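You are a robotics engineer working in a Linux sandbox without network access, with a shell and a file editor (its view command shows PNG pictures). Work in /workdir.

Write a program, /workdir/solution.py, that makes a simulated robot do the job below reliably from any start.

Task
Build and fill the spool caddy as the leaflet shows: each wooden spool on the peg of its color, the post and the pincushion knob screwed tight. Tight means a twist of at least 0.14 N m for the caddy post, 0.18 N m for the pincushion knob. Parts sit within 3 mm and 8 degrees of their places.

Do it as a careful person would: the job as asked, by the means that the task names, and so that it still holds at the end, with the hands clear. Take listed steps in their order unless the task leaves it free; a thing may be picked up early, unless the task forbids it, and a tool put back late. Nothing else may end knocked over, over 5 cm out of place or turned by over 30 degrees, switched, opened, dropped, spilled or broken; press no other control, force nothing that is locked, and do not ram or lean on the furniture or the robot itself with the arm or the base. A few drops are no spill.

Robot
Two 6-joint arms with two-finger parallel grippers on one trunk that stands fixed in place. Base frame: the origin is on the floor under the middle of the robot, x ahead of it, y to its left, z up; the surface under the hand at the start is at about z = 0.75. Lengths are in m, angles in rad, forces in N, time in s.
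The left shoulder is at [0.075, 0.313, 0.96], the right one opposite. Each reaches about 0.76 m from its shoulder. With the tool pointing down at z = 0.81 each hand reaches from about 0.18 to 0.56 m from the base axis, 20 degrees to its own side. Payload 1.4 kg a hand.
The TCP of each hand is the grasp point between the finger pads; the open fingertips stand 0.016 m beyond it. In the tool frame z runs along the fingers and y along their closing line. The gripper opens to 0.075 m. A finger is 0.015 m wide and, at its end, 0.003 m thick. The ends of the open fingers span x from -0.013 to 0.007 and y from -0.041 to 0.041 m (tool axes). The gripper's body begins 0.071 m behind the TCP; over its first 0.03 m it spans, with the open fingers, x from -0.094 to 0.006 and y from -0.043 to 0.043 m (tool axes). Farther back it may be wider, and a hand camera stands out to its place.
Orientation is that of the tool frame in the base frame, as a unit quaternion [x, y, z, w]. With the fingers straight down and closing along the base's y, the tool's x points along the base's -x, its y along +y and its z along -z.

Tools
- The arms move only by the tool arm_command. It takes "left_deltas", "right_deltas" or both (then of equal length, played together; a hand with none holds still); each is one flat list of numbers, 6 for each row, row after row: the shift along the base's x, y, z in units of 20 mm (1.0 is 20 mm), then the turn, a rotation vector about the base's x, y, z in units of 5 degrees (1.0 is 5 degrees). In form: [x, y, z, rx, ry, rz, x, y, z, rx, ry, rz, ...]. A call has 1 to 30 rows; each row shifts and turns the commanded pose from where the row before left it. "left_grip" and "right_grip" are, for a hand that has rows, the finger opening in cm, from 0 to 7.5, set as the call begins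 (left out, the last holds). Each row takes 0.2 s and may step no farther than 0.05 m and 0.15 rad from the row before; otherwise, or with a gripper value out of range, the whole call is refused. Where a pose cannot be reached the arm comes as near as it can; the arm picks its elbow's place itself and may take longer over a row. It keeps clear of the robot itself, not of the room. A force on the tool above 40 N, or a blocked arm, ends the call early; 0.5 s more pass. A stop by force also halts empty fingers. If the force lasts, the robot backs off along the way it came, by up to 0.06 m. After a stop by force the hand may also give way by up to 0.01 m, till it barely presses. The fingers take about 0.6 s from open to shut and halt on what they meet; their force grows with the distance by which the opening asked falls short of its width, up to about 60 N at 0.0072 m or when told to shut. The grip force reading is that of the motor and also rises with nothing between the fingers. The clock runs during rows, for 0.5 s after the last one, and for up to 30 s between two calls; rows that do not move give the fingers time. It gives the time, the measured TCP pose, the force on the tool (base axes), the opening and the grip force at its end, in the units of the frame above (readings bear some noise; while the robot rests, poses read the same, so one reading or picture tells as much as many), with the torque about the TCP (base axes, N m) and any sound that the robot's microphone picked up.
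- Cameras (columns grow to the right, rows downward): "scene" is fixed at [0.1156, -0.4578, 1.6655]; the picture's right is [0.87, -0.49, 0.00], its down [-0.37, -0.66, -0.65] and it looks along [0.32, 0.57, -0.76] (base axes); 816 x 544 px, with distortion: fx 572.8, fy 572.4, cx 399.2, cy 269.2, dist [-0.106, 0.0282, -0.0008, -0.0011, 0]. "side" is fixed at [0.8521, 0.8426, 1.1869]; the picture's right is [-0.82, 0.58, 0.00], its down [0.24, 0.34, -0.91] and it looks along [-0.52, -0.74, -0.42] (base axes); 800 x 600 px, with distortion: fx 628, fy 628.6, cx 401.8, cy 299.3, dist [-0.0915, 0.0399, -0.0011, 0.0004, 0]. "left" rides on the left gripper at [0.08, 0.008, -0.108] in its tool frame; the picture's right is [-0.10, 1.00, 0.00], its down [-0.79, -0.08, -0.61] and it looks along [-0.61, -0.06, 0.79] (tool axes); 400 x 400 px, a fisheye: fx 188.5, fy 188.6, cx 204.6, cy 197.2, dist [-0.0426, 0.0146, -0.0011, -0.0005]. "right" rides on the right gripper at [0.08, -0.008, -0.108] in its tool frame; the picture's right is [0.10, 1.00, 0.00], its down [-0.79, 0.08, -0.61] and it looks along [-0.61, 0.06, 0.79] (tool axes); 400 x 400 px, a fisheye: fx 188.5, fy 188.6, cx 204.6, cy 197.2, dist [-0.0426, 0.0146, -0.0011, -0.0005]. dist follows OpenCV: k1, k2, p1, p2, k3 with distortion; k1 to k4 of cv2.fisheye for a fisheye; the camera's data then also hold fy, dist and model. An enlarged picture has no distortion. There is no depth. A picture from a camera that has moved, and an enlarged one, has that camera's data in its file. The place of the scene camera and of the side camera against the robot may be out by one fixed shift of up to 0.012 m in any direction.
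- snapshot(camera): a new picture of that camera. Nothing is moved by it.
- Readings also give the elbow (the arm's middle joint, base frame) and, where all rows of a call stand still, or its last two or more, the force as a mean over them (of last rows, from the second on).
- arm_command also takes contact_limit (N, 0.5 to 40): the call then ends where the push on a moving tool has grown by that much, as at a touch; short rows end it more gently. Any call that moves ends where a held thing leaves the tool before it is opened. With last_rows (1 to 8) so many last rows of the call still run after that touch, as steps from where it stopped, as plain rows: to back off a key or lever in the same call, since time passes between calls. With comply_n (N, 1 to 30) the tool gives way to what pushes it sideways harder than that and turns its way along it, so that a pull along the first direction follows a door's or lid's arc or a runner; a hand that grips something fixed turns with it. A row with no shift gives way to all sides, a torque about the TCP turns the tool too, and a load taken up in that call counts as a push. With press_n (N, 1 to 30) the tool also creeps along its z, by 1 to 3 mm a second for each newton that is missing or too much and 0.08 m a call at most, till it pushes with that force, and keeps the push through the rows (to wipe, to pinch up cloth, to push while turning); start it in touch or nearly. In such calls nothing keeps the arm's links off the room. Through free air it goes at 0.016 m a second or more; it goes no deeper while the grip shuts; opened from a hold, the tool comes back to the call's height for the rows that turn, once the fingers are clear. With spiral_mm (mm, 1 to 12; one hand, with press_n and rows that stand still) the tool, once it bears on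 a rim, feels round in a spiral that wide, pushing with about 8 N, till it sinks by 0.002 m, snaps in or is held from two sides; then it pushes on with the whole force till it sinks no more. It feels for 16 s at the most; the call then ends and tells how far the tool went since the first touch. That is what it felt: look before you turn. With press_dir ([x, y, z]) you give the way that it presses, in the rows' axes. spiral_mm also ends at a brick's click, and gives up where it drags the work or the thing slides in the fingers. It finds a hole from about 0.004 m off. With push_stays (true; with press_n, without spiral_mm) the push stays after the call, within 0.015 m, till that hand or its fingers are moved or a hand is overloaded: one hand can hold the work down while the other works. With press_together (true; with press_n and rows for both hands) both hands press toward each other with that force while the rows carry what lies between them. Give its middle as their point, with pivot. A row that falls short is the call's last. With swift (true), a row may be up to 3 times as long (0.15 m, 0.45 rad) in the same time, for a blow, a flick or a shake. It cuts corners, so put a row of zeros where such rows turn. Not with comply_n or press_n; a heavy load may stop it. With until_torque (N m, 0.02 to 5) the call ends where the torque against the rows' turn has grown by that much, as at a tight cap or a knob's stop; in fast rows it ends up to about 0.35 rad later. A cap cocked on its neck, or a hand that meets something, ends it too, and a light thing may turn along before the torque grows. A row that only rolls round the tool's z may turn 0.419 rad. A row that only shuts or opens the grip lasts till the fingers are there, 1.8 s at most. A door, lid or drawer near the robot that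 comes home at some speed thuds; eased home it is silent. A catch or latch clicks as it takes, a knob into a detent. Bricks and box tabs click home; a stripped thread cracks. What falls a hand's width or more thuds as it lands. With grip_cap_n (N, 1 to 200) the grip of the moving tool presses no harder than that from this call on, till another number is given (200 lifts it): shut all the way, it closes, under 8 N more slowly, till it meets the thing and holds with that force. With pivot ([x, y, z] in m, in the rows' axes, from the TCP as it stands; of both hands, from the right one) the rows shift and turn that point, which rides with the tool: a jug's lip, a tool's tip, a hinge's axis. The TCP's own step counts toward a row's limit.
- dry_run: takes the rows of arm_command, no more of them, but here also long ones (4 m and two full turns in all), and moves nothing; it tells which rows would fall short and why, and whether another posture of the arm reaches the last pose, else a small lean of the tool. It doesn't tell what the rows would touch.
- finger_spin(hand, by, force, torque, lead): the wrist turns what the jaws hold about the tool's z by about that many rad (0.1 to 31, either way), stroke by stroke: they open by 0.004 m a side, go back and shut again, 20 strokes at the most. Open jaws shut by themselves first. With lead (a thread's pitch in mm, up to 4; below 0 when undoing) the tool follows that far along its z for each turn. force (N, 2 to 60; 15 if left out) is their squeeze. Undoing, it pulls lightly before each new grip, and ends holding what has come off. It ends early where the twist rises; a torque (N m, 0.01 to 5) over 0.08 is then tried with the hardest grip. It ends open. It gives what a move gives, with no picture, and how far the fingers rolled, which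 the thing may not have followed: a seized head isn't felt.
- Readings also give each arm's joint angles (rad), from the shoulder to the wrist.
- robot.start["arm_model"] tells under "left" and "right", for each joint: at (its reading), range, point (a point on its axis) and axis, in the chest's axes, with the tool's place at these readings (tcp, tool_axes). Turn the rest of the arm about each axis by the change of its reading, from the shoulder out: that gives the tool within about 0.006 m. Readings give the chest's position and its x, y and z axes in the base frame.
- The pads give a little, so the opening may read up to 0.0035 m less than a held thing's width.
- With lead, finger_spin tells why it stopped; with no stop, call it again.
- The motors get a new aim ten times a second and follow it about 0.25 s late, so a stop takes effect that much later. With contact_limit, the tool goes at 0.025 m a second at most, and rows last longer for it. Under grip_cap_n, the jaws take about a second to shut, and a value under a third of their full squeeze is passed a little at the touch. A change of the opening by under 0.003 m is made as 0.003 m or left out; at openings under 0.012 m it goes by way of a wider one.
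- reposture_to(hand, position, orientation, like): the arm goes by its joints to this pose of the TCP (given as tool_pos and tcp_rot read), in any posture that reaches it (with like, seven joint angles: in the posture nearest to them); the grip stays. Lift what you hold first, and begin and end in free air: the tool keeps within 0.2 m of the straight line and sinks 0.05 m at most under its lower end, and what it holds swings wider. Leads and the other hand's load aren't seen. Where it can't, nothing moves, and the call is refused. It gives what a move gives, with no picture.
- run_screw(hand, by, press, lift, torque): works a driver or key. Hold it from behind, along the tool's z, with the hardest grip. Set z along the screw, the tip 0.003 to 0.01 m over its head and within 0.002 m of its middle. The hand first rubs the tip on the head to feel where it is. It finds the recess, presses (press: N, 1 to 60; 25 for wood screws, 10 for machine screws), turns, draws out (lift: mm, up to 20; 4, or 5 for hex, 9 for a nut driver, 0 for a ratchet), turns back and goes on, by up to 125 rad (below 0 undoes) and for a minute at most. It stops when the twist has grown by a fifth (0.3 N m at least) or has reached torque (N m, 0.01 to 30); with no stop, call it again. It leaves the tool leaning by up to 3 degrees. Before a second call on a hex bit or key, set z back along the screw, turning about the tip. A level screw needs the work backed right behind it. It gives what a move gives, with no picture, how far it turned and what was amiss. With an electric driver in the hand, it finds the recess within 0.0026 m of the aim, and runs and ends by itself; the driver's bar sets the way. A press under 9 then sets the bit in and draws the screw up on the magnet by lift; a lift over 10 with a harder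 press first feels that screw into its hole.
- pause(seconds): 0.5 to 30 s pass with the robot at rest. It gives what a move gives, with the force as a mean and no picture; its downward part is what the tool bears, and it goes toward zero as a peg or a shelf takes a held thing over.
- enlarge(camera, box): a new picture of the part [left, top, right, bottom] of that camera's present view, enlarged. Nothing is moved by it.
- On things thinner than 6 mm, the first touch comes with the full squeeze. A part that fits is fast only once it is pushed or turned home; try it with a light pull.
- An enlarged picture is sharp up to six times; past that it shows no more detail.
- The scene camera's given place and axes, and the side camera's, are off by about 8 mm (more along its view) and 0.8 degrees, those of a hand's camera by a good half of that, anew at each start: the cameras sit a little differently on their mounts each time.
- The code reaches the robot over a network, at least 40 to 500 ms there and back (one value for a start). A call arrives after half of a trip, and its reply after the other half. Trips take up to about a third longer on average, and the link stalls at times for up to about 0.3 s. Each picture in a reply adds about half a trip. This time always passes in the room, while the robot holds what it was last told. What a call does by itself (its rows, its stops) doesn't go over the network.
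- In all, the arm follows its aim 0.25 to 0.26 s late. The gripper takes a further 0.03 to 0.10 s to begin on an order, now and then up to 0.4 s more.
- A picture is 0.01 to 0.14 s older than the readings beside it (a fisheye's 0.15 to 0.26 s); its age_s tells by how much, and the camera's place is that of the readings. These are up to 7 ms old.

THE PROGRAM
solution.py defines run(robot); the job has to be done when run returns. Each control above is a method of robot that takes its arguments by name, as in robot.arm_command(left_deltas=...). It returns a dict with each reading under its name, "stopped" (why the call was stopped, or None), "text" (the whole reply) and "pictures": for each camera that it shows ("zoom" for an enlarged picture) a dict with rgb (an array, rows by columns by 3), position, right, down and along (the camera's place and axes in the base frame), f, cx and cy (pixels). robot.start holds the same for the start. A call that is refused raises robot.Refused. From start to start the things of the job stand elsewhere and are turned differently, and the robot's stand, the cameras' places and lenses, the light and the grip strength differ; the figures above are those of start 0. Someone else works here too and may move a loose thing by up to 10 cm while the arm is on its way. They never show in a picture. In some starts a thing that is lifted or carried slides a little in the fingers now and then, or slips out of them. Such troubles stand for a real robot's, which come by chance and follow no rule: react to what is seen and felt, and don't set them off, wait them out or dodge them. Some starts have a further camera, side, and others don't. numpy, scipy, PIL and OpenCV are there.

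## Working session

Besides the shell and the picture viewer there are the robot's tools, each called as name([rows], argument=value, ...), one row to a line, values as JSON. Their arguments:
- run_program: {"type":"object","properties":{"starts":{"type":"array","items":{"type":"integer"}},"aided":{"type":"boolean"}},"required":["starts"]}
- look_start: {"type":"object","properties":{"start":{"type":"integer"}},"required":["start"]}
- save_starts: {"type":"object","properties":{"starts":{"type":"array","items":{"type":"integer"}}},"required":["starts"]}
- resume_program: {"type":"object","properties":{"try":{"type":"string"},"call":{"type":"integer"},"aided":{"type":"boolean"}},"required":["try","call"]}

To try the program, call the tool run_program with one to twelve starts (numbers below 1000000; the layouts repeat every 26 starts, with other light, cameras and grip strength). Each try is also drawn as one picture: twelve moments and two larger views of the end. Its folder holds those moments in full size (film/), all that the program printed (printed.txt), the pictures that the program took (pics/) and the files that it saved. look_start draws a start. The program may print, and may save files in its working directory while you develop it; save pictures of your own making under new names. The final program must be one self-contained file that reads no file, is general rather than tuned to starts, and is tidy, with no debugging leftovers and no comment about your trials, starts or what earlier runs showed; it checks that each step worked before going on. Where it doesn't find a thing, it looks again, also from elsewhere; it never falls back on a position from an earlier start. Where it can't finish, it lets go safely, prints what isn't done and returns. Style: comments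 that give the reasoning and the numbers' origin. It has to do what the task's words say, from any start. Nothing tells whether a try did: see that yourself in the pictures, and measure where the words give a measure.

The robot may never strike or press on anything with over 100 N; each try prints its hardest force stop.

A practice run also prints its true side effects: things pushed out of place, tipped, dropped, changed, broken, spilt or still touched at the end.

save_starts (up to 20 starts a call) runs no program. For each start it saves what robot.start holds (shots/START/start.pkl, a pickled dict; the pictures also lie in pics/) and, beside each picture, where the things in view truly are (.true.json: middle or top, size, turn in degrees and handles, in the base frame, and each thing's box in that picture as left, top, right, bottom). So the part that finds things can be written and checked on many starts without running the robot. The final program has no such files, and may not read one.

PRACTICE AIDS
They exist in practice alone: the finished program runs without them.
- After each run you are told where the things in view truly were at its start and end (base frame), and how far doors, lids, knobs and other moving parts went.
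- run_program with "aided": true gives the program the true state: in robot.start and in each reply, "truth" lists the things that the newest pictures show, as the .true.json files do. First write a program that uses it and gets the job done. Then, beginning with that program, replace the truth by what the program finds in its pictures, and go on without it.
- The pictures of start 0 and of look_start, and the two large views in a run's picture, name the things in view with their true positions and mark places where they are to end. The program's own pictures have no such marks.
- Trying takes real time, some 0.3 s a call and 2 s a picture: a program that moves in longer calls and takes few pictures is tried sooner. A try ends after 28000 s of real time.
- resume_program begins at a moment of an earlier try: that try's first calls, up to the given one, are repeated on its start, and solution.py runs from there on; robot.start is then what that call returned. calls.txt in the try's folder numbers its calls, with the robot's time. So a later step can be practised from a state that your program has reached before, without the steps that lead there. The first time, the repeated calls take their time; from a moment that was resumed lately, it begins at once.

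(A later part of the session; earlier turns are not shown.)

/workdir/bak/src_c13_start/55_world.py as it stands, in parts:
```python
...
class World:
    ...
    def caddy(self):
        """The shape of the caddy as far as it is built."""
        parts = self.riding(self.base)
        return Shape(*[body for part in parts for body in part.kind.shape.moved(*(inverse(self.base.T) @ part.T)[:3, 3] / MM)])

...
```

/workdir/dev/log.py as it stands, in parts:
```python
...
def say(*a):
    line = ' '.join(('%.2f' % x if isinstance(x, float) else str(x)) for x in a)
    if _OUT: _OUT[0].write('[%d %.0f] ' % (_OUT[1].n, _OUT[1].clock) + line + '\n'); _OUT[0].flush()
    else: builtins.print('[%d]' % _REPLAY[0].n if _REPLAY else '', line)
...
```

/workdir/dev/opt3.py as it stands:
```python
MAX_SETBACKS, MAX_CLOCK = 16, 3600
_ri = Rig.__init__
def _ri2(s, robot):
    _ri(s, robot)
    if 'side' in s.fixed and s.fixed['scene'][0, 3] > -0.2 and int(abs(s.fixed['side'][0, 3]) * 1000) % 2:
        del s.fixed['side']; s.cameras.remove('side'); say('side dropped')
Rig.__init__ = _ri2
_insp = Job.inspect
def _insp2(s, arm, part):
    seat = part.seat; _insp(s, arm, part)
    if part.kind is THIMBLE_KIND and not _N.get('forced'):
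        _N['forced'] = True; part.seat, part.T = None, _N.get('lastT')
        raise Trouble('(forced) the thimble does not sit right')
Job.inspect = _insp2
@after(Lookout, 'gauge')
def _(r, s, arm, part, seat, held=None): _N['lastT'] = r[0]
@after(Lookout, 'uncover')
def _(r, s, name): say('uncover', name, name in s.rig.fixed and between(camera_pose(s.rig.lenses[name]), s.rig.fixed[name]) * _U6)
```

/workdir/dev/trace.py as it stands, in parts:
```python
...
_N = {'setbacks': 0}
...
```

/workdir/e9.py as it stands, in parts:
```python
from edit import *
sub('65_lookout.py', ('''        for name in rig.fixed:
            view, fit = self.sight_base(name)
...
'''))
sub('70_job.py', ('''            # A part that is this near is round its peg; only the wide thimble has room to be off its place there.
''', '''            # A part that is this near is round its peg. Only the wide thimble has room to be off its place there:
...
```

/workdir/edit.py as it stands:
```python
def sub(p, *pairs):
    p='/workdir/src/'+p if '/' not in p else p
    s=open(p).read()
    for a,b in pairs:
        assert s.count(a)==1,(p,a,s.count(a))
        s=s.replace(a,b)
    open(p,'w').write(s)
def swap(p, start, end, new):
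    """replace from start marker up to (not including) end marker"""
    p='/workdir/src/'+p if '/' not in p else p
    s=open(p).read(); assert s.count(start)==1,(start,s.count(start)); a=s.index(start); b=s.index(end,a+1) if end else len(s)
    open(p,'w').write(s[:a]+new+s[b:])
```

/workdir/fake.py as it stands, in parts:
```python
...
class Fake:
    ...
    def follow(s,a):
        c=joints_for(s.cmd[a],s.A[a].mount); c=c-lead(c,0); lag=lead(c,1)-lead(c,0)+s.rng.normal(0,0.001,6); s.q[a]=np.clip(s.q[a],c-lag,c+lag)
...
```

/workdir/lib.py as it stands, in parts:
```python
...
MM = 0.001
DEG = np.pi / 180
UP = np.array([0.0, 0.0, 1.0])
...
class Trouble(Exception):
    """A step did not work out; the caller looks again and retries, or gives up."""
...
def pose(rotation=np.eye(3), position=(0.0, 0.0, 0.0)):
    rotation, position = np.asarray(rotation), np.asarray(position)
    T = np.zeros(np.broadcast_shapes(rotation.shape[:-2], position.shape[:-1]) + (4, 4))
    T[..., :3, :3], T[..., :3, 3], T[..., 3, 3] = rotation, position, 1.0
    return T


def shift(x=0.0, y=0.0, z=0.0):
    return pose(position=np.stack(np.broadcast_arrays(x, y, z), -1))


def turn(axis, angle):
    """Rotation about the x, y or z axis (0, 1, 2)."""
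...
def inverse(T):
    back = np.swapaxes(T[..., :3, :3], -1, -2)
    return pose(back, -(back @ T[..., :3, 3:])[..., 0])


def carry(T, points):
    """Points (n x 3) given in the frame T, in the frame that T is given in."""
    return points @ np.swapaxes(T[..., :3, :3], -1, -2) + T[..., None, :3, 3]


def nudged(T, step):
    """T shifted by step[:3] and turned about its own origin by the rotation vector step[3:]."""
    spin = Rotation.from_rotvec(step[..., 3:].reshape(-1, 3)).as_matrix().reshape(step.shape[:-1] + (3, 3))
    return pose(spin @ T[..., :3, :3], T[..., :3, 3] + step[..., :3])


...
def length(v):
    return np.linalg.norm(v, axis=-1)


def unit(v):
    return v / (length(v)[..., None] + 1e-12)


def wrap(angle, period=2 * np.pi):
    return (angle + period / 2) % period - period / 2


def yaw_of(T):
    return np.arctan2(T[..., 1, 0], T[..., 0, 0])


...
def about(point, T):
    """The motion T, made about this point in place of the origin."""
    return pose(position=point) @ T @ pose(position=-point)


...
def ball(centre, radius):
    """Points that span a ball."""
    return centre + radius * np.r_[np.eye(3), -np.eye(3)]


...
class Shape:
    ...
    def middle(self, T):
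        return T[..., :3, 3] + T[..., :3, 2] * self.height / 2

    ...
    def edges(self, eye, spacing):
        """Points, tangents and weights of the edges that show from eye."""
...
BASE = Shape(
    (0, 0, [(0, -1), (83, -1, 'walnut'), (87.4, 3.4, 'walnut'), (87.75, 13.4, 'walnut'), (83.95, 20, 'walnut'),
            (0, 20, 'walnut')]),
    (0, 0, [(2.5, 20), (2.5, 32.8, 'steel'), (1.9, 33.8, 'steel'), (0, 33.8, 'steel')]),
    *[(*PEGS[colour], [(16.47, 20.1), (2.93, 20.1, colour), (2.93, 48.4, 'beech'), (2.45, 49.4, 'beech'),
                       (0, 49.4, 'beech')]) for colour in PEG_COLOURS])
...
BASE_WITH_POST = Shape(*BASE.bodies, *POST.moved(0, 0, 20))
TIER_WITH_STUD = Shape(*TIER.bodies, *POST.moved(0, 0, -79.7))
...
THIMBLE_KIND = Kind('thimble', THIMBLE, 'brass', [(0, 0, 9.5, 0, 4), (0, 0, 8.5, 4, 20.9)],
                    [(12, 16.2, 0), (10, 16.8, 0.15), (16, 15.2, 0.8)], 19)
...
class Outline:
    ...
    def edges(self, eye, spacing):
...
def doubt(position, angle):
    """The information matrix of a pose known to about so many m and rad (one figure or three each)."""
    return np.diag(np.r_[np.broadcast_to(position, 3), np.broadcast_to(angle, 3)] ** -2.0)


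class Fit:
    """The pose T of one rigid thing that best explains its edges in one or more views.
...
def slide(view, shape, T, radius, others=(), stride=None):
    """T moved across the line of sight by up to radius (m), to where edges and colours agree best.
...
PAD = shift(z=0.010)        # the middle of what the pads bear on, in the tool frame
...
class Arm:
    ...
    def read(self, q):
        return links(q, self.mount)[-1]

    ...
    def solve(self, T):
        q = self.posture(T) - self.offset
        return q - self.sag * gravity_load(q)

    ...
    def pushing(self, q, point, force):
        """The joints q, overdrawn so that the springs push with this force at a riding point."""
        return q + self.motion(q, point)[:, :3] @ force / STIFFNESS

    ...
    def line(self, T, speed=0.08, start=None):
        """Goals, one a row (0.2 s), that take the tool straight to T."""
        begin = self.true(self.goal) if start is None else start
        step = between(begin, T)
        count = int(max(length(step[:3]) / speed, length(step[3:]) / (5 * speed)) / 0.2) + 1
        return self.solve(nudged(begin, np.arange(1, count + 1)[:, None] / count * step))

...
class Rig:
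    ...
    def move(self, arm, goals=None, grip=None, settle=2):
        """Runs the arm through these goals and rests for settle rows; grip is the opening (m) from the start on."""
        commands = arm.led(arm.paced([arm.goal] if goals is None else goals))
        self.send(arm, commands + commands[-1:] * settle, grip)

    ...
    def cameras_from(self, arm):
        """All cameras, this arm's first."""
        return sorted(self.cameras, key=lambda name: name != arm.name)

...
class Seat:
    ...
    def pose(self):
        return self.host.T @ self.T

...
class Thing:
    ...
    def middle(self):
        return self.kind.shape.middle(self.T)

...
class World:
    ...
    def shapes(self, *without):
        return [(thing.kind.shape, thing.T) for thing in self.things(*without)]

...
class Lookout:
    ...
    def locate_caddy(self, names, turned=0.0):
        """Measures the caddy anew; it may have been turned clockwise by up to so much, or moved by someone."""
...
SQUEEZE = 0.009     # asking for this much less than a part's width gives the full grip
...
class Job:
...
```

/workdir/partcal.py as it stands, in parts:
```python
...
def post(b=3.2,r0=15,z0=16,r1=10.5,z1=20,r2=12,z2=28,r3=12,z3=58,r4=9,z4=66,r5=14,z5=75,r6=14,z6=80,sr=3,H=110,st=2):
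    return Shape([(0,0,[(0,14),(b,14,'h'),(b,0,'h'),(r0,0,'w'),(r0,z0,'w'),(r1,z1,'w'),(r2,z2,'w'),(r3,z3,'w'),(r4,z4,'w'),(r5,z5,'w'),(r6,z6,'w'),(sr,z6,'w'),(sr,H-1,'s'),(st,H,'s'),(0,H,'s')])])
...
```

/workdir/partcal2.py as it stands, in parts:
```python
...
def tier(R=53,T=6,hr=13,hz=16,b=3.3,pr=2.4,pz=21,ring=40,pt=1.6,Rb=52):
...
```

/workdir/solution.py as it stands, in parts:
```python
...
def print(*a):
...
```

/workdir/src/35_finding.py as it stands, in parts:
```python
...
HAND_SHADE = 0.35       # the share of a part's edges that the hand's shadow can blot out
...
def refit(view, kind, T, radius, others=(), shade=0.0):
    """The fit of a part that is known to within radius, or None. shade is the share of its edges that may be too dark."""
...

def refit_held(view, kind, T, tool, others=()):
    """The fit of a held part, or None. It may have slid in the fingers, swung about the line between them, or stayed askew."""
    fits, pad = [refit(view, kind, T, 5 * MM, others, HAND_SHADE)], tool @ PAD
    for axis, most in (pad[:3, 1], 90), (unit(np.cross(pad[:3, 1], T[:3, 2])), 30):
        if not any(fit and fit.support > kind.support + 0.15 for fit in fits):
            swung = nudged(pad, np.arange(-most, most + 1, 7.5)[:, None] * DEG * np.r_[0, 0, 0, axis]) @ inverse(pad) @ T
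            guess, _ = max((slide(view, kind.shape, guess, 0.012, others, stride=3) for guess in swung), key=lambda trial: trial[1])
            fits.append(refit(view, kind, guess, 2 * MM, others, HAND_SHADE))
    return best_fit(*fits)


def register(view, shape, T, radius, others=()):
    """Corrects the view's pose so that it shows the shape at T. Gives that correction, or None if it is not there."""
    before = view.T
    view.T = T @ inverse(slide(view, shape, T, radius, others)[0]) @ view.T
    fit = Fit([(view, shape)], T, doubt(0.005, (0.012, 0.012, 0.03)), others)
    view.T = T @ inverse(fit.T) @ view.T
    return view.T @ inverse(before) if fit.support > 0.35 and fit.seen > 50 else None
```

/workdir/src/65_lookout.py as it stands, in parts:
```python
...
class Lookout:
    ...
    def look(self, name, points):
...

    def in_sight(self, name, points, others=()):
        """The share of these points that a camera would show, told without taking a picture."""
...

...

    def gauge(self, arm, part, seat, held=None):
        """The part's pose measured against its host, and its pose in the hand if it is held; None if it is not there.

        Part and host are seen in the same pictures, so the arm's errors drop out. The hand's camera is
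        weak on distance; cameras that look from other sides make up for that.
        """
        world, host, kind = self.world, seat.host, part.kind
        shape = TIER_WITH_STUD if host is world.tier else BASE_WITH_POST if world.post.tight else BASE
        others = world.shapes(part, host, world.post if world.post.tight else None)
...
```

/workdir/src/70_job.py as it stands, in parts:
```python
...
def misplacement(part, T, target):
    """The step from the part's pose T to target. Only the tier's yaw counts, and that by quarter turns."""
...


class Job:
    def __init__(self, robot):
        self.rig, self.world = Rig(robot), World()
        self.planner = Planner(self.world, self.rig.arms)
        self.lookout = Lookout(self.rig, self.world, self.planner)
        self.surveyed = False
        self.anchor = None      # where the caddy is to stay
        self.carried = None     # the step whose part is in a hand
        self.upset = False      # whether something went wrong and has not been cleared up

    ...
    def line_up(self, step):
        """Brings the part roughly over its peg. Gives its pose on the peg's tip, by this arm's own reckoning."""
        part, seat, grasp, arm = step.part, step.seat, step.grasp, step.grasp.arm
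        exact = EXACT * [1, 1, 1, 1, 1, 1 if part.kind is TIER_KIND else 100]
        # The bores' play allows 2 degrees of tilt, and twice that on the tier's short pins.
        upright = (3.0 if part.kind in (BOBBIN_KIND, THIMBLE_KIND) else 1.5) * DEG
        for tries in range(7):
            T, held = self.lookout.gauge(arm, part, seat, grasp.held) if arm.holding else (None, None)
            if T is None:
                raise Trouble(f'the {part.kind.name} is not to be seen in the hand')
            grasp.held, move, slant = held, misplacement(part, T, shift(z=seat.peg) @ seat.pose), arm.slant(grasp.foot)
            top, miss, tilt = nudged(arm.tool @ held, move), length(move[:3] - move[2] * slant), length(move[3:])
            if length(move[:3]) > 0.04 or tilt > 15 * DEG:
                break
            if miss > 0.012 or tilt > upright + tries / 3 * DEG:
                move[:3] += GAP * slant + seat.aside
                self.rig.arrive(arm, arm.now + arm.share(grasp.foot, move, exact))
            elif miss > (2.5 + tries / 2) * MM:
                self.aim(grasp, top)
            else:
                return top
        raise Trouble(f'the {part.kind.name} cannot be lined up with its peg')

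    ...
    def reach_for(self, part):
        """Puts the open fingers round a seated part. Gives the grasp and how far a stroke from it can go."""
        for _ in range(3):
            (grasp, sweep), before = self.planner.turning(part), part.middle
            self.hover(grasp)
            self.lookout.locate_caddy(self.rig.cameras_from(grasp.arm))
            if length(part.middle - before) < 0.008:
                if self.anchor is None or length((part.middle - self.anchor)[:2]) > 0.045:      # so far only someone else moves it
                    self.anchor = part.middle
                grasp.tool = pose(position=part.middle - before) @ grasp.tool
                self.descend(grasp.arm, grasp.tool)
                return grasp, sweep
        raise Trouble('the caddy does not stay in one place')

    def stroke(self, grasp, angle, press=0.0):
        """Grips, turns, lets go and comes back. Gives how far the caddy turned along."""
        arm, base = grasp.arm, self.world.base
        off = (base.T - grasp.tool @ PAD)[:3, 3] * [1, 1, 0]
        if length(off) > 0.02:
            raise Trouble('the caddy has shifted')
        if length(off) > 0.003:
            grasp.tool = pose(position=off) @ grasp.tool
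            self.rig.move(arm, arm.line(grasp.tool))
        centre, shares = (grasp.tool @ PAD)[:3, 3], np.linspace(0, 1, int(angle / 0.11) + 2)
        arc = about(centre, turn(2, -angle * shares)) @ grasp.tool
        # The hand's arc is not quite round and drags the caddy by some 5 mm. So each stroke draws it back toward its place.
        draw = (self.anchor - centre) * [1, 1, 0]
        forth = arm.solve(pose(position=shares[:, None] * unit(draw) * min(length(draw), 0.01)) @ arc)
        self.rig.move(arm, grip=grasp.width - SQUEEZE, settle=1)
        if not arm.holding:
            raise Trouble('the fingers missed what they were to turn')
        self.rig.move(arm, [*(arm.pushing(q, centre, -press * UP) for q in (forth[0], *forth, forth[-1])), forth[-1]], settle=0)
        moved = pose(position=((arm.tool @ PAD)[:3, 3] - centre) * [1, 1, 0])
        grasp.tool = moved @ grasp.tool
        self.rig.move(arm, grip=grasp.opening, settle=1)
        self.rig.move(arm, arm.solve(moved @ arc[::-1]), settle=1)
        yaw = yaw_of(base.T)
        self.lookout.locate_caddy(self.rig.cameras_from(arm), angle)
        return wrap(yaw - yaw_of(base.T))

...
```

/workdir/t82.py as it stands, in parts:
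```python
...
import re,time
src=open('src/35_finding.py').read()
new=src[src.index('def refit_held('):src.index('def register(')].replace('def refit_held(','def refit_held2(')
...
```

```bash
cd /workdir && cat > /tmp/e1.py <<'EOF'
from edit import *
swap('35_finding.py', 'def refit_held(', 'def register(', '''def refit_held(view, kind, T, tool, others=()):
    """The fit of a held part, or None. It may have slid in the fingers, swung about the line between them, or stayed askew."""
    best, pad = refit(view, kind, T, 5 * MM, others, HAND_SHADE), tool @ PAD
    for axis, most in (pad[:3, 1], 90), (unit(np.cross(pad[:3, 1], T[:3, 2])), 30):
        if not best or best.support < kind.support + 0.15:
            swung = nudged(pad, np.arange(-most, most + 1, 7.5)[:, None] * DEG * np.r_[0, 0, 0, axis]) @ inverse(pad) @ T
            guess, _ = max((slide(view, kind.shape, guess, 0.012, others, stride=3) for guess in swung), key=lambda trial: trial[1])
            fit = refit(view, kind, guess, 2 * MM, others, HAND_SHADE)
            # Among so many guesses one may fit highlights and shadows by chance, so it has to be clearly better.
            if fit and (not best or fit.support > best.support + 0.1):
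                best = fit
    return best


''')
swap('65_lookout.py', '    def gauge(', None, '''    def gauge(self, arm, part, seat, held=None, known=False):
        """The part's pose measured against its host, and its pose in the hand if it is held; None if it is not there.

        Part and host are seen in the same pictures, so the arm's errors drop out. The hand's camera is weak on
        distance; cameras that look from other sides make up for that. If held is known, the host alone is measured.
        """
        world, host, kind = self.world, seat.host, part.kind
        shape = TIER_WITH_STUD if host is world.tier else BASE_WITH_POST if world.post.tight else BASE
        others = world.shapes(part, host, world.post if world.post.tight else None)
        T = part.T if held is None else arm.tool @ held
        points = np.r_[kind.shape.around(T, 0.008), ball(seat.pose[:3, 3] + seat.peg * UP, 0.045), ball(host.T[:3, 3], 0.045)]
        view = self.look(arm.name, points)
        T = part.T if held is None else arm.tool @ held
        correction = register(view, shape, host.T, 0.012, others + [(kind.shape, T)])
        if correction is None:
            raise Trouble(f'the {host.kind.name} is not where it was')
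        tool, around = correction @ arm.tool, others + [(shape, host.T)]
        if known:
            T = tool @ held
        else:
            fit = refit(view, kind, T, 4 * MM, around, HAND_SHADE) if held is None else refit_held(view, kind, tool @ held, tool, around)
            if not fit:
                return None, None
            sights = [(view, kind.shape)]
            for name in self.rig.cameras_from(arm)[1:]:
                if self.in_sight(name, carry(fit.T, kind.shape.rims), others) > 0.3 and self.in_sight(name, carry(host.T, shape.rims)) > 0.3:
                    view = self.look(name, np.r_[points, host.kind.shape.around(host.T, 0.0)])
                    if register(view, shape, host.T, 0.008, others + [(kind.shape, fit.T)]) is not None:
                        sights.append((view, kind.shape))
            T = Fit(sights, fit.T, doubt(0.003, 0.06), around, reaches=(4, 3, 2, 2)).T
            if held is None and kind is THIMBLE_KIND and length((T - seat.pose)[:3, 3]) < 7 * MM:
                # Brass mirrors the walnut, so its edges tell its distance badly. But this near it has to stand flat on the tier.
                flat = shift(*kind.shape.middle(T)[:2], seat.pose[2, 3])
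                T = Fit(sights, flat, doubt((0.003, 0.003, 0.0002), 0.005), around, reaches=(6, 4, 3, 2, 2)).T
        relative = inverse(host.T) @ T
        world.follow(host, inverse(correction) @ host.T)
        return host.T @ relative, inverse(tool) @ T
''')
sub('70_job.py', ('''            T, held = self.lookout.gauge(arm, part, seat, grasp.held)
            if T is None or length((nearer @ seat.pose - T)[:2, 3]) < (1.2 + 0.2 * tries) * MM:
                break
            grasp.held, target = held, nudged(arm.tool @ held, misplacement(part, T, nearer @ seat.pose))
''','''            # Down here it mirrors the walnut and shows hardly an edge, so its place in the hand is taken as seen above.
            T, _ = self.lookout.gauge(arm, part, seat, grasp.held, known=True)
            if length((nearer @ seat.pose - T)[:2, 3]) < (1.2 + 0.2 * tries) * MM:
                break
            target = nudged(arm.tool @ grasp.held, misplacement(part, T, nearer @ seat.pose))
'''))
EOF
cat edit.py; grep -n "gauge" dev/*.py fake.py; cat dev/opt2.py; sed -n 98,120p dev/trace.py; grep -n "RESUME" dev/*.py
```

```text
def sub(p, *pairs):
    p='/workdir/src/'+p if '/' not in p else p
    s=open(p).read()
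    for a,b in pairs:
        assert s.count(a)==1,(p,a,s.count(a))
        s=s.replace(a,b)
    open(p,'w').write(s)
def swap(p, start, end, new):
    """replace from start marker up to (not including) end marker"""
    p='/workdir/src/'+p if '/' not in p else p
    s=open(p).read(); assert s.count(start)==1,(start,s.count(start)); a=s.index(start); b=s.index(end,a+1) if end else len(s)
    open(p,'w').write(s[:a]+new+s[b:])
dev/opt3.py:15:@after(Lookout, 'gauge')
dev/trace.py:64:@after(Lookout, 'gauge')
dev/trace.py:67:    if r[0] is None: return say('  gauge NONE', reg)
dev/trace.py:69:    say('  gauge' if held is not None else '  inspect', R @ m[:3], 'lean', R @ m[3:], reg, 'sup', _N['sup'] if held is not None else '', 'dheld', (r[1] - held)[:3, 3] * 1000 if held is not None else '')
dev/x12.py:7:    def gauge():
dev/x12.py:8:        T, held = self.lookout.gauge(arm, part, seat, grasp.held)
dev/x12.py:31:            tgt = gauge(); tip = tgt[:3, 3]
dev/x3.py:28:            if mode == 'spiral2': rig.move(arm, arm.line(pose(position=start[:3, 1] * 0.002) @ start)); gauge(rig, arm, shape, held, base, tip, colour + '_pre', others, ())
dev/x3.py:32:        held, world, off, seen = gauge(rig, arm, shape, held, base, tip, colour + '_in', others, ())
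dev/x3.py:35:            rig.move(arm, arm.line(shift(z=-off[2] - 0.006) @ arm.true(arm.goal), 0.025)); held, world, off, seen = gauge(rig, arm, shape, held, base, tip, colour + '_in2', others, ())
dev/x3.py:36:        if off[2] > -0.02: rig.move(arm, arm.line(shift(z=-0.024 - off[2]) @ arm.true(arm.goal), 0.04)); held, world, off, seen = gauge(rig, arm, shape, held, base, tip, colour + '_low', others, ())
dev/x3.py:40:        gauge(rig, arm, shape, inverse(arm.tool) @ seat, base, tip, colour + '_done', others, ()); others.append((shape, seat))
dev/x3lib.py:29:def gauge(rig, arm, shape, held, base, seat, tag, others=(), cams=('scene', 'side')):
dev/x3lib.py:50:        held, world, off, seen = gauge(rig, arm, shape, held, base, tip, '%s_%d' % (tag, i), others, cams if i == 0 else ())
dev/x4.py:38:    held, world, off, seen = gauge(rig, arm, POST, held, base, tip, 'in', (), ()); say('F', arm.force)
dev/x4.py:40:    held, world, off, seen = gauge(rig, arm, POST, held, base, tip, 'in2', (), ()); say('F', arm.force)
dev/x4.py:49:        _, world, off, seen = gauge(rig, arm, POST, inverse(arm.tool) @ pose(position=P + off[2] * UP), base, tip, 's%d' % k, (), ())
dev/x6.py:12:    held, world, off, seen = gauge(rig, arm, POST, held, base, tip, 'in2', (), ()); say('F', arm.force)
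dev/x7.py:19:        held, world, off, seen = gauge(rig, arm, POST, held, base, tip, 'in2', (), ())
fake.py:40:    def gauge(arm,part,seat,held=None): return (arm.tool@held,held) if held is not None else (shift(z=part.thread if not count[0] else 0)@seat.pose,None)
fake.py:41:    L.gauge=gauge
MAX_SETBACKS, MAX_CLOCK = 16, 3600
@logged
def run(robot):
    try:
        if robot.start['clock'] > 1:
            job = load_state(robot, RESUME); Lookout.survey = lambda s: None
        else: job = Job(robot)
        _N['job'] = job
        job.run()
    except Enough: say('ENOUGH')
@after(Lookout, 'locate_tier')
def _(r, s):
    tr = s.rig.robot.truth
    say('  tier yaw rel %.1f' % (wrap(yaw_of(s.world.tier.T) - yaw_of(s.world.base.T), np.pi / 2) / DEG), [tr[k]['yaw'] for k in ('caddy base', 'upper caddy tier') if k in tr], 'abs %.1f' % (yaw_of(s.world.tier.T) / DEG))
@after(Lookout, 'still_seated')
def _(r, s, part):
    if not r: say('  NOT SEATED', short(part))
dev/trace.py:1:MAX_SETBACKS, RESUME, ONLY_SURVEY, MAX_CLOCK = 12, None, False, 3000
dev/trace.py:102:            job = load_state(robot, RESUME); Lookout.survey = lambda s: None
```

```bash
cd /workdir && PYTHONPATH=. python3 /tmp/e1.py && sed -i 's/def gauge(arm,part,seat,held=None):/def gauge(arm,part,seat,held=None,known=False):/' fake.py && sed -n 60,70p dev/trace.py && grep -n "def load_state" -A22 dev/*.py | head -50; grep -n "STATE" runs/037_start160/say.txt; cat build.py; sed -n 438,443p runs/037_start160/calls.txt
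```

```text
@after(None, 'refit_held')
def _(r, *a): _N['sup'] = r and float(r.support)
@after(None, 'register')
def _(r, *a): _N['reg'] = _N.get('reg', '') + ('+' if r is not None else '-')
@after(Lookout, 'gauge')
def _(r, s, arm, part, seat, held=None):
    reg = _N.pop('reg', '')
    if r[0] is None: return say('  gauge NONE', reg)
    m = -misplacement(part, r[0], seat.pose) * _U6; R = turn(2, -heading_of(-arm.tool[:3, 0] + arm.tool[:3, 2]))[:3, :3]
    say('  gauge' if held is not None else '  inspect', R @ m[:3], 'lean', R @ m[3:], reg, 'sup', _N['sup'] if held is not None else '', 'dheld', (r[1] - held)[:3, 3] * 1000 if held is not None else '')
@after(Rig, 'jog')
dev/log.py:57:def load_state(robot, path):
dev/log.py-58-    u = _U(open(path, 'rb')); u.robot = robot; return u.load()
7:[100 107] STATE survey after call 99
31:[199 349] STATE 0 after call 198
42:[229 390] STATE 1 after call 228
54:[259 435] STATE 2 after call 258
68:[293 480] STATE 3 after call 292
80:[321 513] STATE 4 after call 320
92:[348 554] STATE 5 after call 347
106:[379 600] STATE 6 after call 378
118:[401 633] STATE 7 after call 400
128:[425 672] STATE 8 after call 424
172:[608 1143] STATE 9 after call 607
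197:[665 1231] STATE 10 after call 664
214:[700 1287] STATE 11 after call 699
230:[745 1390] STATE 12 after call 744
255:[795 1475] STATE 13 after call 794
import sys, glob
parts=sorted(glob.glob('src/*.py'))
skip=[a[1:] for a in sys.argv[1:] if a.startswith('-')]
text=''.join(open(p).read() for p in parts if not any(s in p for s in skip))
open('lib.py','w').write(text)
extra=[a for a in sys.argv[1:] if not a.startswith('-')]
open('solution.py','w').write(text+''.join('\n'+open(p).read() for p in extra))
print(len(text.splitlines()),'lines')
438 720.5 s arm_command
439 724.9 s reposture_to
440 728.0 s arm_command
441 728.1 s enlarge
442 728.3 s enlarge
443 731.0 s arm_command
```

```bash
cd /workdir && sed -i 's/^def _(r, s, arm, part, seat, held=None):$/def _(r, s, arm, part, seat, held=None, known=False):/' dev/trace.py && sed -i 's/held=None): _N/held=None, known=False): _N/' dev/opt3.py && cat > dev/x20.py <<'EOF'
MAX_SETBACKS, MAX_CLOCK = 16, 3600
RESUME = '/workdir/runs/037_start160/state_8.pkl'
def _stroke(self, grasp, angle, press=0.0):
    arm, base = grasp.arm, self.world.base
    k = _N['k'] = _N.get('k', 0) + 1
    mode = 'plain' if k <= 4 else 'cap20' if k <= 8 else 'early' if k <= 12 else 'nopress' if k <= 16 else 'early20'
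    if k > 21: mode = 'cap20'
    if mode == 'nopress': press = 0.0
    off = (base.T - grasp.tool @ PAD)[:3, 3] * [1, 1, 0]
    if length(off) > 0.003:
        grasp.tool = pose(position=off) @ grasp.tool
        self.rig.move(arm, arm.line(grasp.tool))
    centre, shares = (grasp.tool @ PAD)[:3, 3], np.linspace(0, 1, int(angle / 0.11) + 2)
    arc = about(centre, turn(2, -angle * shares)) @ grasp.tool
    draw = (self.anchor - centre) * [1, 1, 0]
    cap = 0.02 if '20' in mode else 0.01
    ramp = np.minimum(4 * shares, 1) if 'early' in mode else shares
    forth = arm.solve(pose(position=ramp[:, None] * unit(draw) * min(length(draw), cap)) @ arc)
    self.rig.move(arm, grip=grasp.width - SQUEEZE, settle=1)
    self.rig.move(arm, [*(arm.pushing(q, centre, -press * UP) for q in (forth[0], *forth, forth[-1])), forth[-1]], settle=0)
    F = arm.force
    moved = pose(position=((arm.tool @ PAD)[:3, 3] - centre) * [1, 1, 0])
    grasp.tool = moved @ grasp.tool
    self.rig.move(arm, grip=grasp.opening, settle=1)
    self.rig.move(arm, arm.solve(moved @ arc[::-1]), settle=1)
    yaw = yaw_of(base.T)
    self.lookout.locate_caddy(self.rig.cameras_from(arm), angle)
    say(mode, 'caddy %.1f' % (wrap(yaw - yaw_of(base.T)) / DEG), 'drift', (base.T[:2, 3] - self.anchor[:2]) * 1000, 'moved', moved[:2, 3] * 1000, 'F', F)
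    return wrap(yaw - yaw_of(base.T))
Job.stroke = _stroke
EOF
python3 build.py dev/log.py dev/trace.py dev/x20.py && python3 -c "import solution"
```

```text
2481 lines
```

resume_program(try="037_start160", call=424, aided=true)

```text
start 160: the program ran to its end; ended at 1442 s after 325 calls; force stops 0; side effects: none; picture: runs/038_start160/film.png
truly, at the start (base frame, m): caddy base middle [0.521, 0.018, 0.775], turned -92.0 degrees; green wooden spool middle [0.46, 0.307, 0.779], turned -169.0 degrees; white wooden spool middle [0.472, 0.248, 0.779], turned -169.0 degrees; red wooden spool middle [0.609, 0.278, 0.779], turned 176.0 degrees; purple wooden spool middle [0.519, 0.318, 0.779], turned -169.0 degrees; yellow wooden spool middle [0.531, 0.26, 0.779], turned -169.0 degrees; blue wooden spool middle [0.681, 0.319, 0.77], turned 92.0 degrees; orange wooden spool middle [0.525, 0.471, 0.77], turned 166.0 degrees; upper caddy tier middle [0.498, -0.155, 0.769], turned -90.0 degrees; pink-wound steel bobbin middle [0.442, -0.285, 0.765], turned -82.0 degrees; pink-wound steel bobbin middle [0.51, -0.297, 0.765], turned 20.0 degrees; pink-wound steel bobbin middle [0.3, -0.035, 0.756], turned -26.0 degrees; brass thimble middle [0.588, -0.299, 0.77], turned 146.0 degrees; caddy post middle [0.331, 0.377, 0.764], turned 156.0 degrees; pincushion knob middle [0.768, -0.232, 0.772], turned 23.0 degrees; spool board middle [0.531, 0.26, 0.754], turned -79.0 degrees
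truly, at the end (base frame, m): caddy base middle [0.522, 0.024, 0.775], turned 144.0 degrees; green wooden spool middle [0.464, -0.007, 0.79], turned 155.0 degrees; white wooden spool middle [0.588, 0.028, 0.79], turned 127.0 degrees; red wooden spool middle [0.56, 0.078, 0.79], turned 153.0 degrees; purple wooden spool middle [0.566, -0.025, 0.79], turned -159.0 degrees; yellow wooden spool middle [0.462, 0.05, 0.79], turned 156.0 degrees; blue wooden spool middle [0.511, -0.04, 0.79], turned 79.0 degrees; orange wooden spool middle [0.505, 0.087, 0.79], turned 120.0 degrees; upper caddy tier middle [0.522, 0.025, 0.861], turned -36.0 degrees; pink-wound steel bobbin middle [0.56, 0.031, 0.863], turned 108.0 degrees; pink-wound steel bobbin middle [0.528, -0.013, 0.863], turned 118.0 degrees; pink-wound steel bobbin middle [0.484, 0.019, 0.863], turned 43.0 degrees; brass thimble middle [0.519, 0.064, 0.868], turned 66.0 degrees; caddy post middle [0.522, 0.024, 0.825], turned 33.0 degrees; pincushion knob middle [0.522, 0.024, 0.89], turned 29.0 degrees; spool board middle [0.531, 0.26, 0.754], turned -79.0 degrees
The caddy is built and filled.
```

```bash
cd /workdir; grep "caddy.*drift\|Setback\|thimble\|real time" runs/038_start160/say.txt | grep -v stroke | sed 's/  */ /g; s/\[ /[/g' | cut -c1-140; tail -32 runs/038_start160/say.txt | sed 's/  */ /g; s/\[ /[/g' | cut -c1-140 | grep "gauge\|inspect\|aim"
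```

```text
[49 788] plain caddy 0.1 drift [-7.19 3.14] moved [0.98 -0.16] F [-0.8 -1.1 -4.7]
[55 806] plain caddy -4.5 drift [-6.07 -5.84] moved [4.64 -8.37] F [-9.6 -0.2 -6.6]
[61 824] plain caddy 1.7 drift [-6.8 -1.06] moved [0.24 0.69] F [-9.6 0.8 -6.6]
[67 842] plain caddy -1.6 drift [-9.02 -7.56] moved [1.78 -4.92] F [-6.7 -0.1 -5.1]
[73 860] cap20 caddy 1.3 drift [-12.29 -10.91] moved [2.25 -0.92] F [-4.2 -2.6 -3.9]
[79 878] cap20 caddy 5.7 drift [-14.99 -6.48] moved [3.94 2.9 ] F [-12.1 0.7 -6.3]
[85 894] cap20 caddy -3.8 drift [-12.98 -13.74] moved [7.42 -3.79] F [-6.3 -0.8 -5.3]
[91 912] cap20 caddy 0.3 drift [-14.01 -16.64] moved [4.86 2.48] F [-4.8 -1.9 -4.7]
[97 928] early caddy 0.7 drift [-16.72 -18.29] moved [0.93 -0.2 ] F [-9.3 -0.7 -6.6]
[103 945] early caddy 2.8 drift [-20.06 -17.03] moved [0.34 2.28] F [-9. 0. -6.]
[109 963] early caddy 3.6 drift [-25.11 -16.66] moved [0.94 0.2 ] F [-4.9 -1. -5. ]
[115 979] early caddy 2.6 drift [-27.24 -14.63] moved [2.81 1.93] F [-10.6 1.6 -7.1]
[121 996] nopress caddy 0.2 drift [-26.2 -17.72] moved [4.26 -3.14] F [-12.5 0.7 0.2]
[127 1013] nopress caddy 3.0 drift [-30.63 -19.15] moved [0.33 0.16] F [-14.8 1.3 0.4]
[133 1031] nopress caddy 3.2 drift [-34.16 -19.88] moved [0.75 0.35] F [-13.3 2.2 -0.4]
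[139 1048] nopress caddy 3.7 drift [-38.89 -21.13] moved [0.64 -0.65] F [-14.1 2.5 -2.4]
[145 1064] early20 caddy -0.5 drift [-32.36 -12.86] moved [6.92 2.23] F [-9.3 0.8 -6.2]
[151 1081] early20 caddy -3.1 drift [-28.17 -10.94] moved [8.83 0.2 ] F [-7.5 1.1 -4.1]
[157 1098] early20 caddy -4.0 drift [-21.92 -16.65] moved [9.55 -4.27] F [-3.6 -2.5 -4.5]
[165 1116] early20 caddy 45.6 drift [12.46 18.99] moved [28.37 27.4 ] F [-7.3 4.4 -5.5]
[212 1212] early20 caddy 37.0 drift [2.47 8.49] moved [-7.89 -11.3 ] F [6.7 -5.6 -0.2]
[217 1221] cap20 caddy 9.6 drift [0.85 8.82] moved [-2.56 -1.3 ] F [8. -8.4 0.8]
[264 1306] plan thimble [593 -296 769] t0 right cost 1.05 spin 90 pitch 40 open 33 q [0.02 0.79 0.11 -0.03 -0.06 -0. ] cpu 1.98
[274 1334] cap20 caddy 92.4 drift [1.17 -1.54] moved [1.71 -10.41] F [-9.3 2.1 -1.5]
[275 1340] plan thimble [593 -296 769] t0 right cost 1.03 seat pitch 40 open 33 q [0.02 0.79 0.11 -0.03 -0.06 -0. ] cpu 1.61
[306 1404] cap20 caddy 99.9 drift [-0.81 0.34] moved [-0.46 2.58] F [-10.4 1.2 -7.3]
[311 1417] cap20 caddy 63.9 drift [1.25 7.49] moved [2.02 4.85] F [-8.1 3.4 0.5]
[326 1429] real time 1464.75
[253 1294] gauge [-7.42 -2.02 24.59] lean [0.06 0.72 0. ] + sup 0.86 dheld [0.05 -0. -0.01]
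[255 1298] aim 123:0.7@6 6:0.2@5 b [2.27 -4.23] s [1.34 0.99]
[256 1298] gauge [0.26 0.42 19.49] lean [-0.54 0.51 0. ] + sup 0.84 dheld [0.01 0.04 -0.18]
[257 1300] aim 23:0.3@5 b [2.98 -4.8 ] s [1.76 1.32]
[264 1306] inspect [0.42 0.01 -0.12] lean [0.09 -0.28 0. ] +++ sup dheld 
[286 1364] gauge [-6.73 0.1 26.83] lean [0.36 1.17 0. ] + sup 0.83 dheld [0.19 0. -0.27]
[288 1367] aim 235:1.2@5 56:0.2@6 b [-0.07 -0.79] s [2.55 0.9 ]
[289 1367] gauge [1.81 -1.21 19.02] lean [0.97 -0.97 0. ] + sup 0.85 dheld [-0.31 0.02 0.44]
[290 1369] aim 6:0.5@18 b [-0.07 -0.79] s [2.55 0.9 ]
[292 1371] gauge [0.23 0.17 0.48] lean [1.84 0.08 0. ] + sup 0.85 dheld [0. 0. 0.]
[296 1374] inspect [1.05 -0.05 -0.02] lean [0.02 0.02 0. ] ++ sup dheld 
```

```bash
cd /workdir && cat > /tmp/e2.py <<'EOF'
from edit import *
sub('70_job.py',
('''        self.anchor = None      # where the caddy is to stay
''','''        self.anchor = None      # where the caddy is to stay
        self.dragged = None     # where the last stroke left it
'''),
('''                if self.anchor is None or length((part.middle - self.anchor)[:2]) > 0.045:      # so far only someone else moves it
                    self.anchor = part.middle
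''','''                # A caddy that is far from where the hand left it was moved by someone, and may stay there.
                if self.anchor is None or length((part.middle - self.dragged)[:2]) > 0.045:
                    self.anchor = self.dragged = part.middle
'''),
('''        self.lookout.locate_caddy(self.rig.cameras_from(arm), angle)
''','''        self.lookout.locate_caddy(self.rig.cameras_from(arm), angle)
        self.dragged = base.middle
'''),
('''        # The hand's arc is not quite round and drags the caddy by some 5 mm. So each stroke draws it back toward its place.
''','''        # The hand's arc is not quite round and drags the caddy by some 5 mm. So each stroke draws it back toward
        # its place, but gently: the grip is so high up that a pull of twice as far tips the caddy.
'''))
EOF
PYTHONPATH=. python3 /tmp/e2.py && python3 build.py && sed -n 1,45p solution.py && (OMP_NUM_THREADS=1 timeout 200 python3 fake.py 4 | tail -5 & OMP_NUM_THREADS=1 timeout 200 python3 fake.py 14 | tail -5; wait); grep -n -i "#.*\(trial\|start \|starts\|earlier run\|debug\|todo\)" solution.py; grep -n "open(\|pickle\|print(" solution.py; python3 -m pyflakes solution.py 2>/dev/null | head
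```

```text
2485 lines
from contextlib import suppress
from dataclasses import dataclass, replace
from functools import cached_property
from itertools import combinations_with_replacement, islice, product

import cv2
import numpy as np
from scipy.optimize import least_squares
from scipy.spatial.transform import Rotation

MM = 0.001
DEG = np.pi / 180
UP = np.array([0.0, 0.0, 1.0])
TABLE = 0.75        # height of the table top, from the task


class Trouble(Exception):
    """A step did not work out; the caller looks again and retries, or gives up."""


# ---------------------------------------------------------------------------------------------
# Poses: 4 x 4 matrices in the robot's base frame. Most helpers also take stacks of them.
# ---------------------------------------------------------------------------------------------

def pose(rotation=np.eye(3), position=(0.0, 0.0, 0.0)):
    rotation, position = np.asarray(rotation), np.asarray(position)
    T = np.zeros(np.broadcast_shapes(rotation.shape[:-2], position.shape[:-1]) + (4, 4))
    T[..., :3, :3], T[..., :3, 3], T[..., 3, 3] = rotation, position, 1.0
    return T


def shift(x=0.0, y=0.0, z=0.0):
    return pose(position=np.stack(np.broadcast_arrays(x, y, z), -1))


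def turn(axis, angle):
    """Rotation about the x, y or z axis (0, 1, 2)."""
    T = pose(position=np.zeros(np.shape(angle) + (3,)))
    i, j = (axis + 1) % 3, (axis + 2) % 3
    T[..., i, i] = T[..., j, j] = np.cos(angle)
    T[..., j, i], T[..., i, j] = np.sin(angle), -np.sin(angle)
    return T


def inverse(T):
The caddy is built and filled.
4 clock 618 calls 241 cpu 46
The caddy is built and filled.
14 clock 776 calls 293 cpu 99
2447:                print(f'Setback: {trouble}.')
2474:        print('Not done: ' + ', '.join(undone) + '.' if undone else 'The caddy is built and filled.')
```

```bash
cd /workdir && sed -n 1,22p src/20_shapes.py; sed -n 104,120p src/20_shapes.py; sed -n 170,207p src/20_shapes.py; cat src/45_calibration.py | head -20; sed -n 1,30p src/55_world.py; awk 'length>140' solution.py | wc -l
```

```text
# ---------------------------------------------------------------------------------------------
# The kit. Every piece is made of turned bodies. Their profiles (radius and height in mm, from
# the foot up) were measured in enlarged pictures and are good to about 0.1 mm.
# ---------------------------------------------------------------------------------------------

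class Shape:
    """Turned bodies with parallel axes: (x, y, [(radius, height, finish of the face up to there)])."""

    def __init__(self, *bodies):
        self.bodies, faces, rings, finish = bodies, [], [], []
        for x, y, profile in bodies:
            first = len(faces)
            for a, b in zip(profile, profile[1:]):
                faces.append((x, y, a[0], a[1], b[0], b[1]))
                finish.append(b[2])
            last = len(faces) - 1
            rings += [(x, y, p[0], p[1], max(first + i - 1, first), min(first + i, last))
                      for i, p in enumerate(profile) if p[0] > 0]
        self.faces = np.array(faces) * MM
        self.rings, self.ring_faces = np.array(rings)[:, :4] * MM, np.array(rings)[:, 4:].astype(int)
        run = self.faces[:, 4:] - self.faces[:, 2:4]
        for i, colour in enumerate(PEG_COLOURS)}
PINS = [39.0 * np.array([np.cos(angle), np.sin(angle)]) for angle in np.array([45, 135, 225, -45]) * DEG]

BASE = Shape(
    (0, 0, [(0, -1), (83, -1, 'walnut'), (87.4, 3.4, 'walnut'), (87.75, 13.4, 'walnut'), (83.95, 20, 'walnut'),
            (0, 20, 'walnut')]),
    (0, 0, [(2.5, 20), (2.5, 32.8, 'steel'), (1.9, 33.8, 'steel'), (0, 33.8, 'steel')]),
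    *[(*PEGS[colour], [(16.47, 20.1), (2.93, 20.1, colour), (2.93, 48.4, 'beech'), (2.45, 49.4, 'beech'),
                       (0, 49.4, 'beech')]) for colour in PEG_COLOURS])
POST = Shape((0, 0, [(0, 14), (3.2, 14, 'hole'), (3.2, 0, 'hole'), (14.92, 0, 'walnut'), (14.92, 14.85, 'walnut'),
                     (9, 20.1, 'walnut'), (11.97, 26.7, 'walnut'), (11.97, 57.5, 'walnut'), (9.1, 65.65, 'walnut'),
                     (13.92, 73.6, 'walnut'), (13.92, 79.7, 'walnut'), (2.95, 79.7, 'walnut'), (2.95, 108.4, 'steel'),
                     (2.1, 109.6, 'steel'), (0, 109.6, 'steel')]))
TIER = Shape(
    (0, 0, [(3.27, 0), (52.9, 0, 'walnut'), (52.9, 6.4, 'walnut'), (52.5, 6.8, 'walnut'), (13.33, 6.8, 'walnut'),
            (13.33, 17.7, 'walnut'), (3.27, 17.7, 'walnut'), (3.27, 0, 'hole')]),
    *[(*pin, [(2.7, 6.8), (2.7, 19.2, 'beech'), (1.7, 20.8, 'beech'), (0, 20.8, 'beech')]) for pin in PINS])

class Outline:
    """Straight edges, as lines through lists of corners."""

    def __init__(self, *outlines):
        self.outlines = outlines

    def edges(self, eye, spacing):
        points, tangents = [], []
        for outline in self.outlines:
            for a, b in zip(outline, outline[1:]):
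                count = int(np.clip(length(b - a) / spacing, 3, 14))
                points.append(a + np.linspace(0.15, 0.85, count)[:, None] * (b - a))
                tangents.append(np.tile(unit(b - a), (count, 1)))
        points = np.vstack(points)
        return points, np.vstack(tangents), np.ones(len(points))


SQUARE = np.array([(1, 1, 0), (1, -1, 0), (-1, -1, 0), (-1, 1, 0), (1, 1, 0)])

# The two square boards that parts come on. The larger one has three short pins along one side.
BOARD_HALVES, BOARD_HEIGHT = (0.095, 0.105), 0.009
BOARD_PINS = shift(np.array([-0.071, -0.021, 0.029]), -0.059, BOARD_HEIGHT)

# The leaflet: an A3 sheet that leans back on a stand.
SHEET = shift(z=0.0045) @ turn(1, -60 * DEG) @ shift(x=0.15)      # its middle, from that of its foot
SHEET_HALF = np.array([0.15, 0.21, 0.0])
SHEET_CORNERS = SQUARE * SHEET_HALF
LEAFLET = Outline(carry(SHEET, SHEET_CORNERS))

# A finger's outline as the hand's own camera sees it, in the tool frame (mm, y from the pad):
# along the straight edge to the tip, and back along the flared edge.
FINGER = np.array([(6.7, 19.4, -40.9), (6.0, 7.82, -12.4), (5.9, 3.02, 14.1), (6.0, 2.04, 15.1),
                   (4.57, 0.25, 16.05), (-8.94, -0.07, 12.15), (-34.7, 0.8, -20.9)]) * MM


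def both_fingers(points, opening):
    return [(points + [0, opening / 2, 0]) * [1, side, 1] for side in (-1, 1)]


def place_camera(arm, views):
    """Finds the camera's true place on the hand from (view, outline) of the fingers at several openings."""
    guess, _ = slide(*views[-1], np.eye(4), 0.014)
    fit = Fit(views, guess, doubt(0.005, 0.007), reaches=(14, 10, 8, 6, 4, 3, 2, 2))
    if fit.support < 0.4:
        raise Trouble(f'the {arm.name} fingers are not to be made out')
    arm.camera = inverse(fit.T) @ arm.camera_read


def calibrate(arms, sightings, base):
    """Sets the arms' errors such that all sightings of the base agree, and gives its pose.

    For each arm, a sighting holds its joints, the base's pose from the camera, and a weight.
    """
    sightings = [[np.array(column) for column in zip(*own)] for own in sightings]
    cameras = [arm.camera for arm in arms]
    # Likely sizes of the unknowns, in mm and mrad.
    size = 1e-3 * np.r_[25, 25, 2, 20, np.tile(np.r_[     # the base: x, y, z, yaw; then for each arm:


# ---------------------------------------------------------------------------------------------
# What is known about the table and the things on it.
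# ---------------------------------------------------------------------------------------------

@dataclass(eq=False)
class Seat:
    """Where a part belongs on its host: the pose there, and how far up the peg reaches from that."""
    host: 'Thing'
    T: np.ndarray
    peg: float
    leeway: float = 0.0     # how far outward of it whole moves aim, so as not to brush what stands inward

    @property
    def pose(self):
        return self.host.T @ self.T

    @property
    def aside(self):
        return self.leeway * unit((self.pose - self.host.T)[:3, 3] * [1, 1, 0])


@dataclass(eq=False)
class Thing:
    kind: Kind
    seats: list = ()            # the seats that it may take
    T: np.ndarray = None        # None while it is not known where it is
    seat: Seat = None           # the seat that it has taken
    thread: float = 0.0         # how high a threaded part rests until it is screwed down
10
```

```bash
cd /workdir && python3 - <<'EOF'
p='src/10_geometry.py'; s=open(p).read()
doc='''"""Builds and fills the spool caddy in the leaflet's order.

The arms' readings are centimetres and degrees off, and the bores leave half a millimetre. So both arms and
all cameras first take their bearings from the caddy's base, and each part is then measured against its peg
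in one and the same picture. Parts are found by colour and measured by fitting their outlines to the
pictures' edges. A part that lies badly or too far out is first set down where it can be taken anew. Post
and knob are turned until the caddy, pressed onto the table, turns with them. Each step is checked; after a
mishap the hands are emptied, the table is looked over again, and the step is planned anew.
"""

'''
assert s.startswith('from contextlib'); open(p,'w').write(doc+s)
EOF
python3 build.py && python3 -c "import solution; print(solution.run)" && cmp solution.py lib.py && mkdir -p bak/src_c18a && cp src/* bak/src_c18a/ && tail -4 solution.py
```

```text
2495 lines
<function run at 0x7f8e13700a40>


def run(robot):
    Job(robot).run()
```

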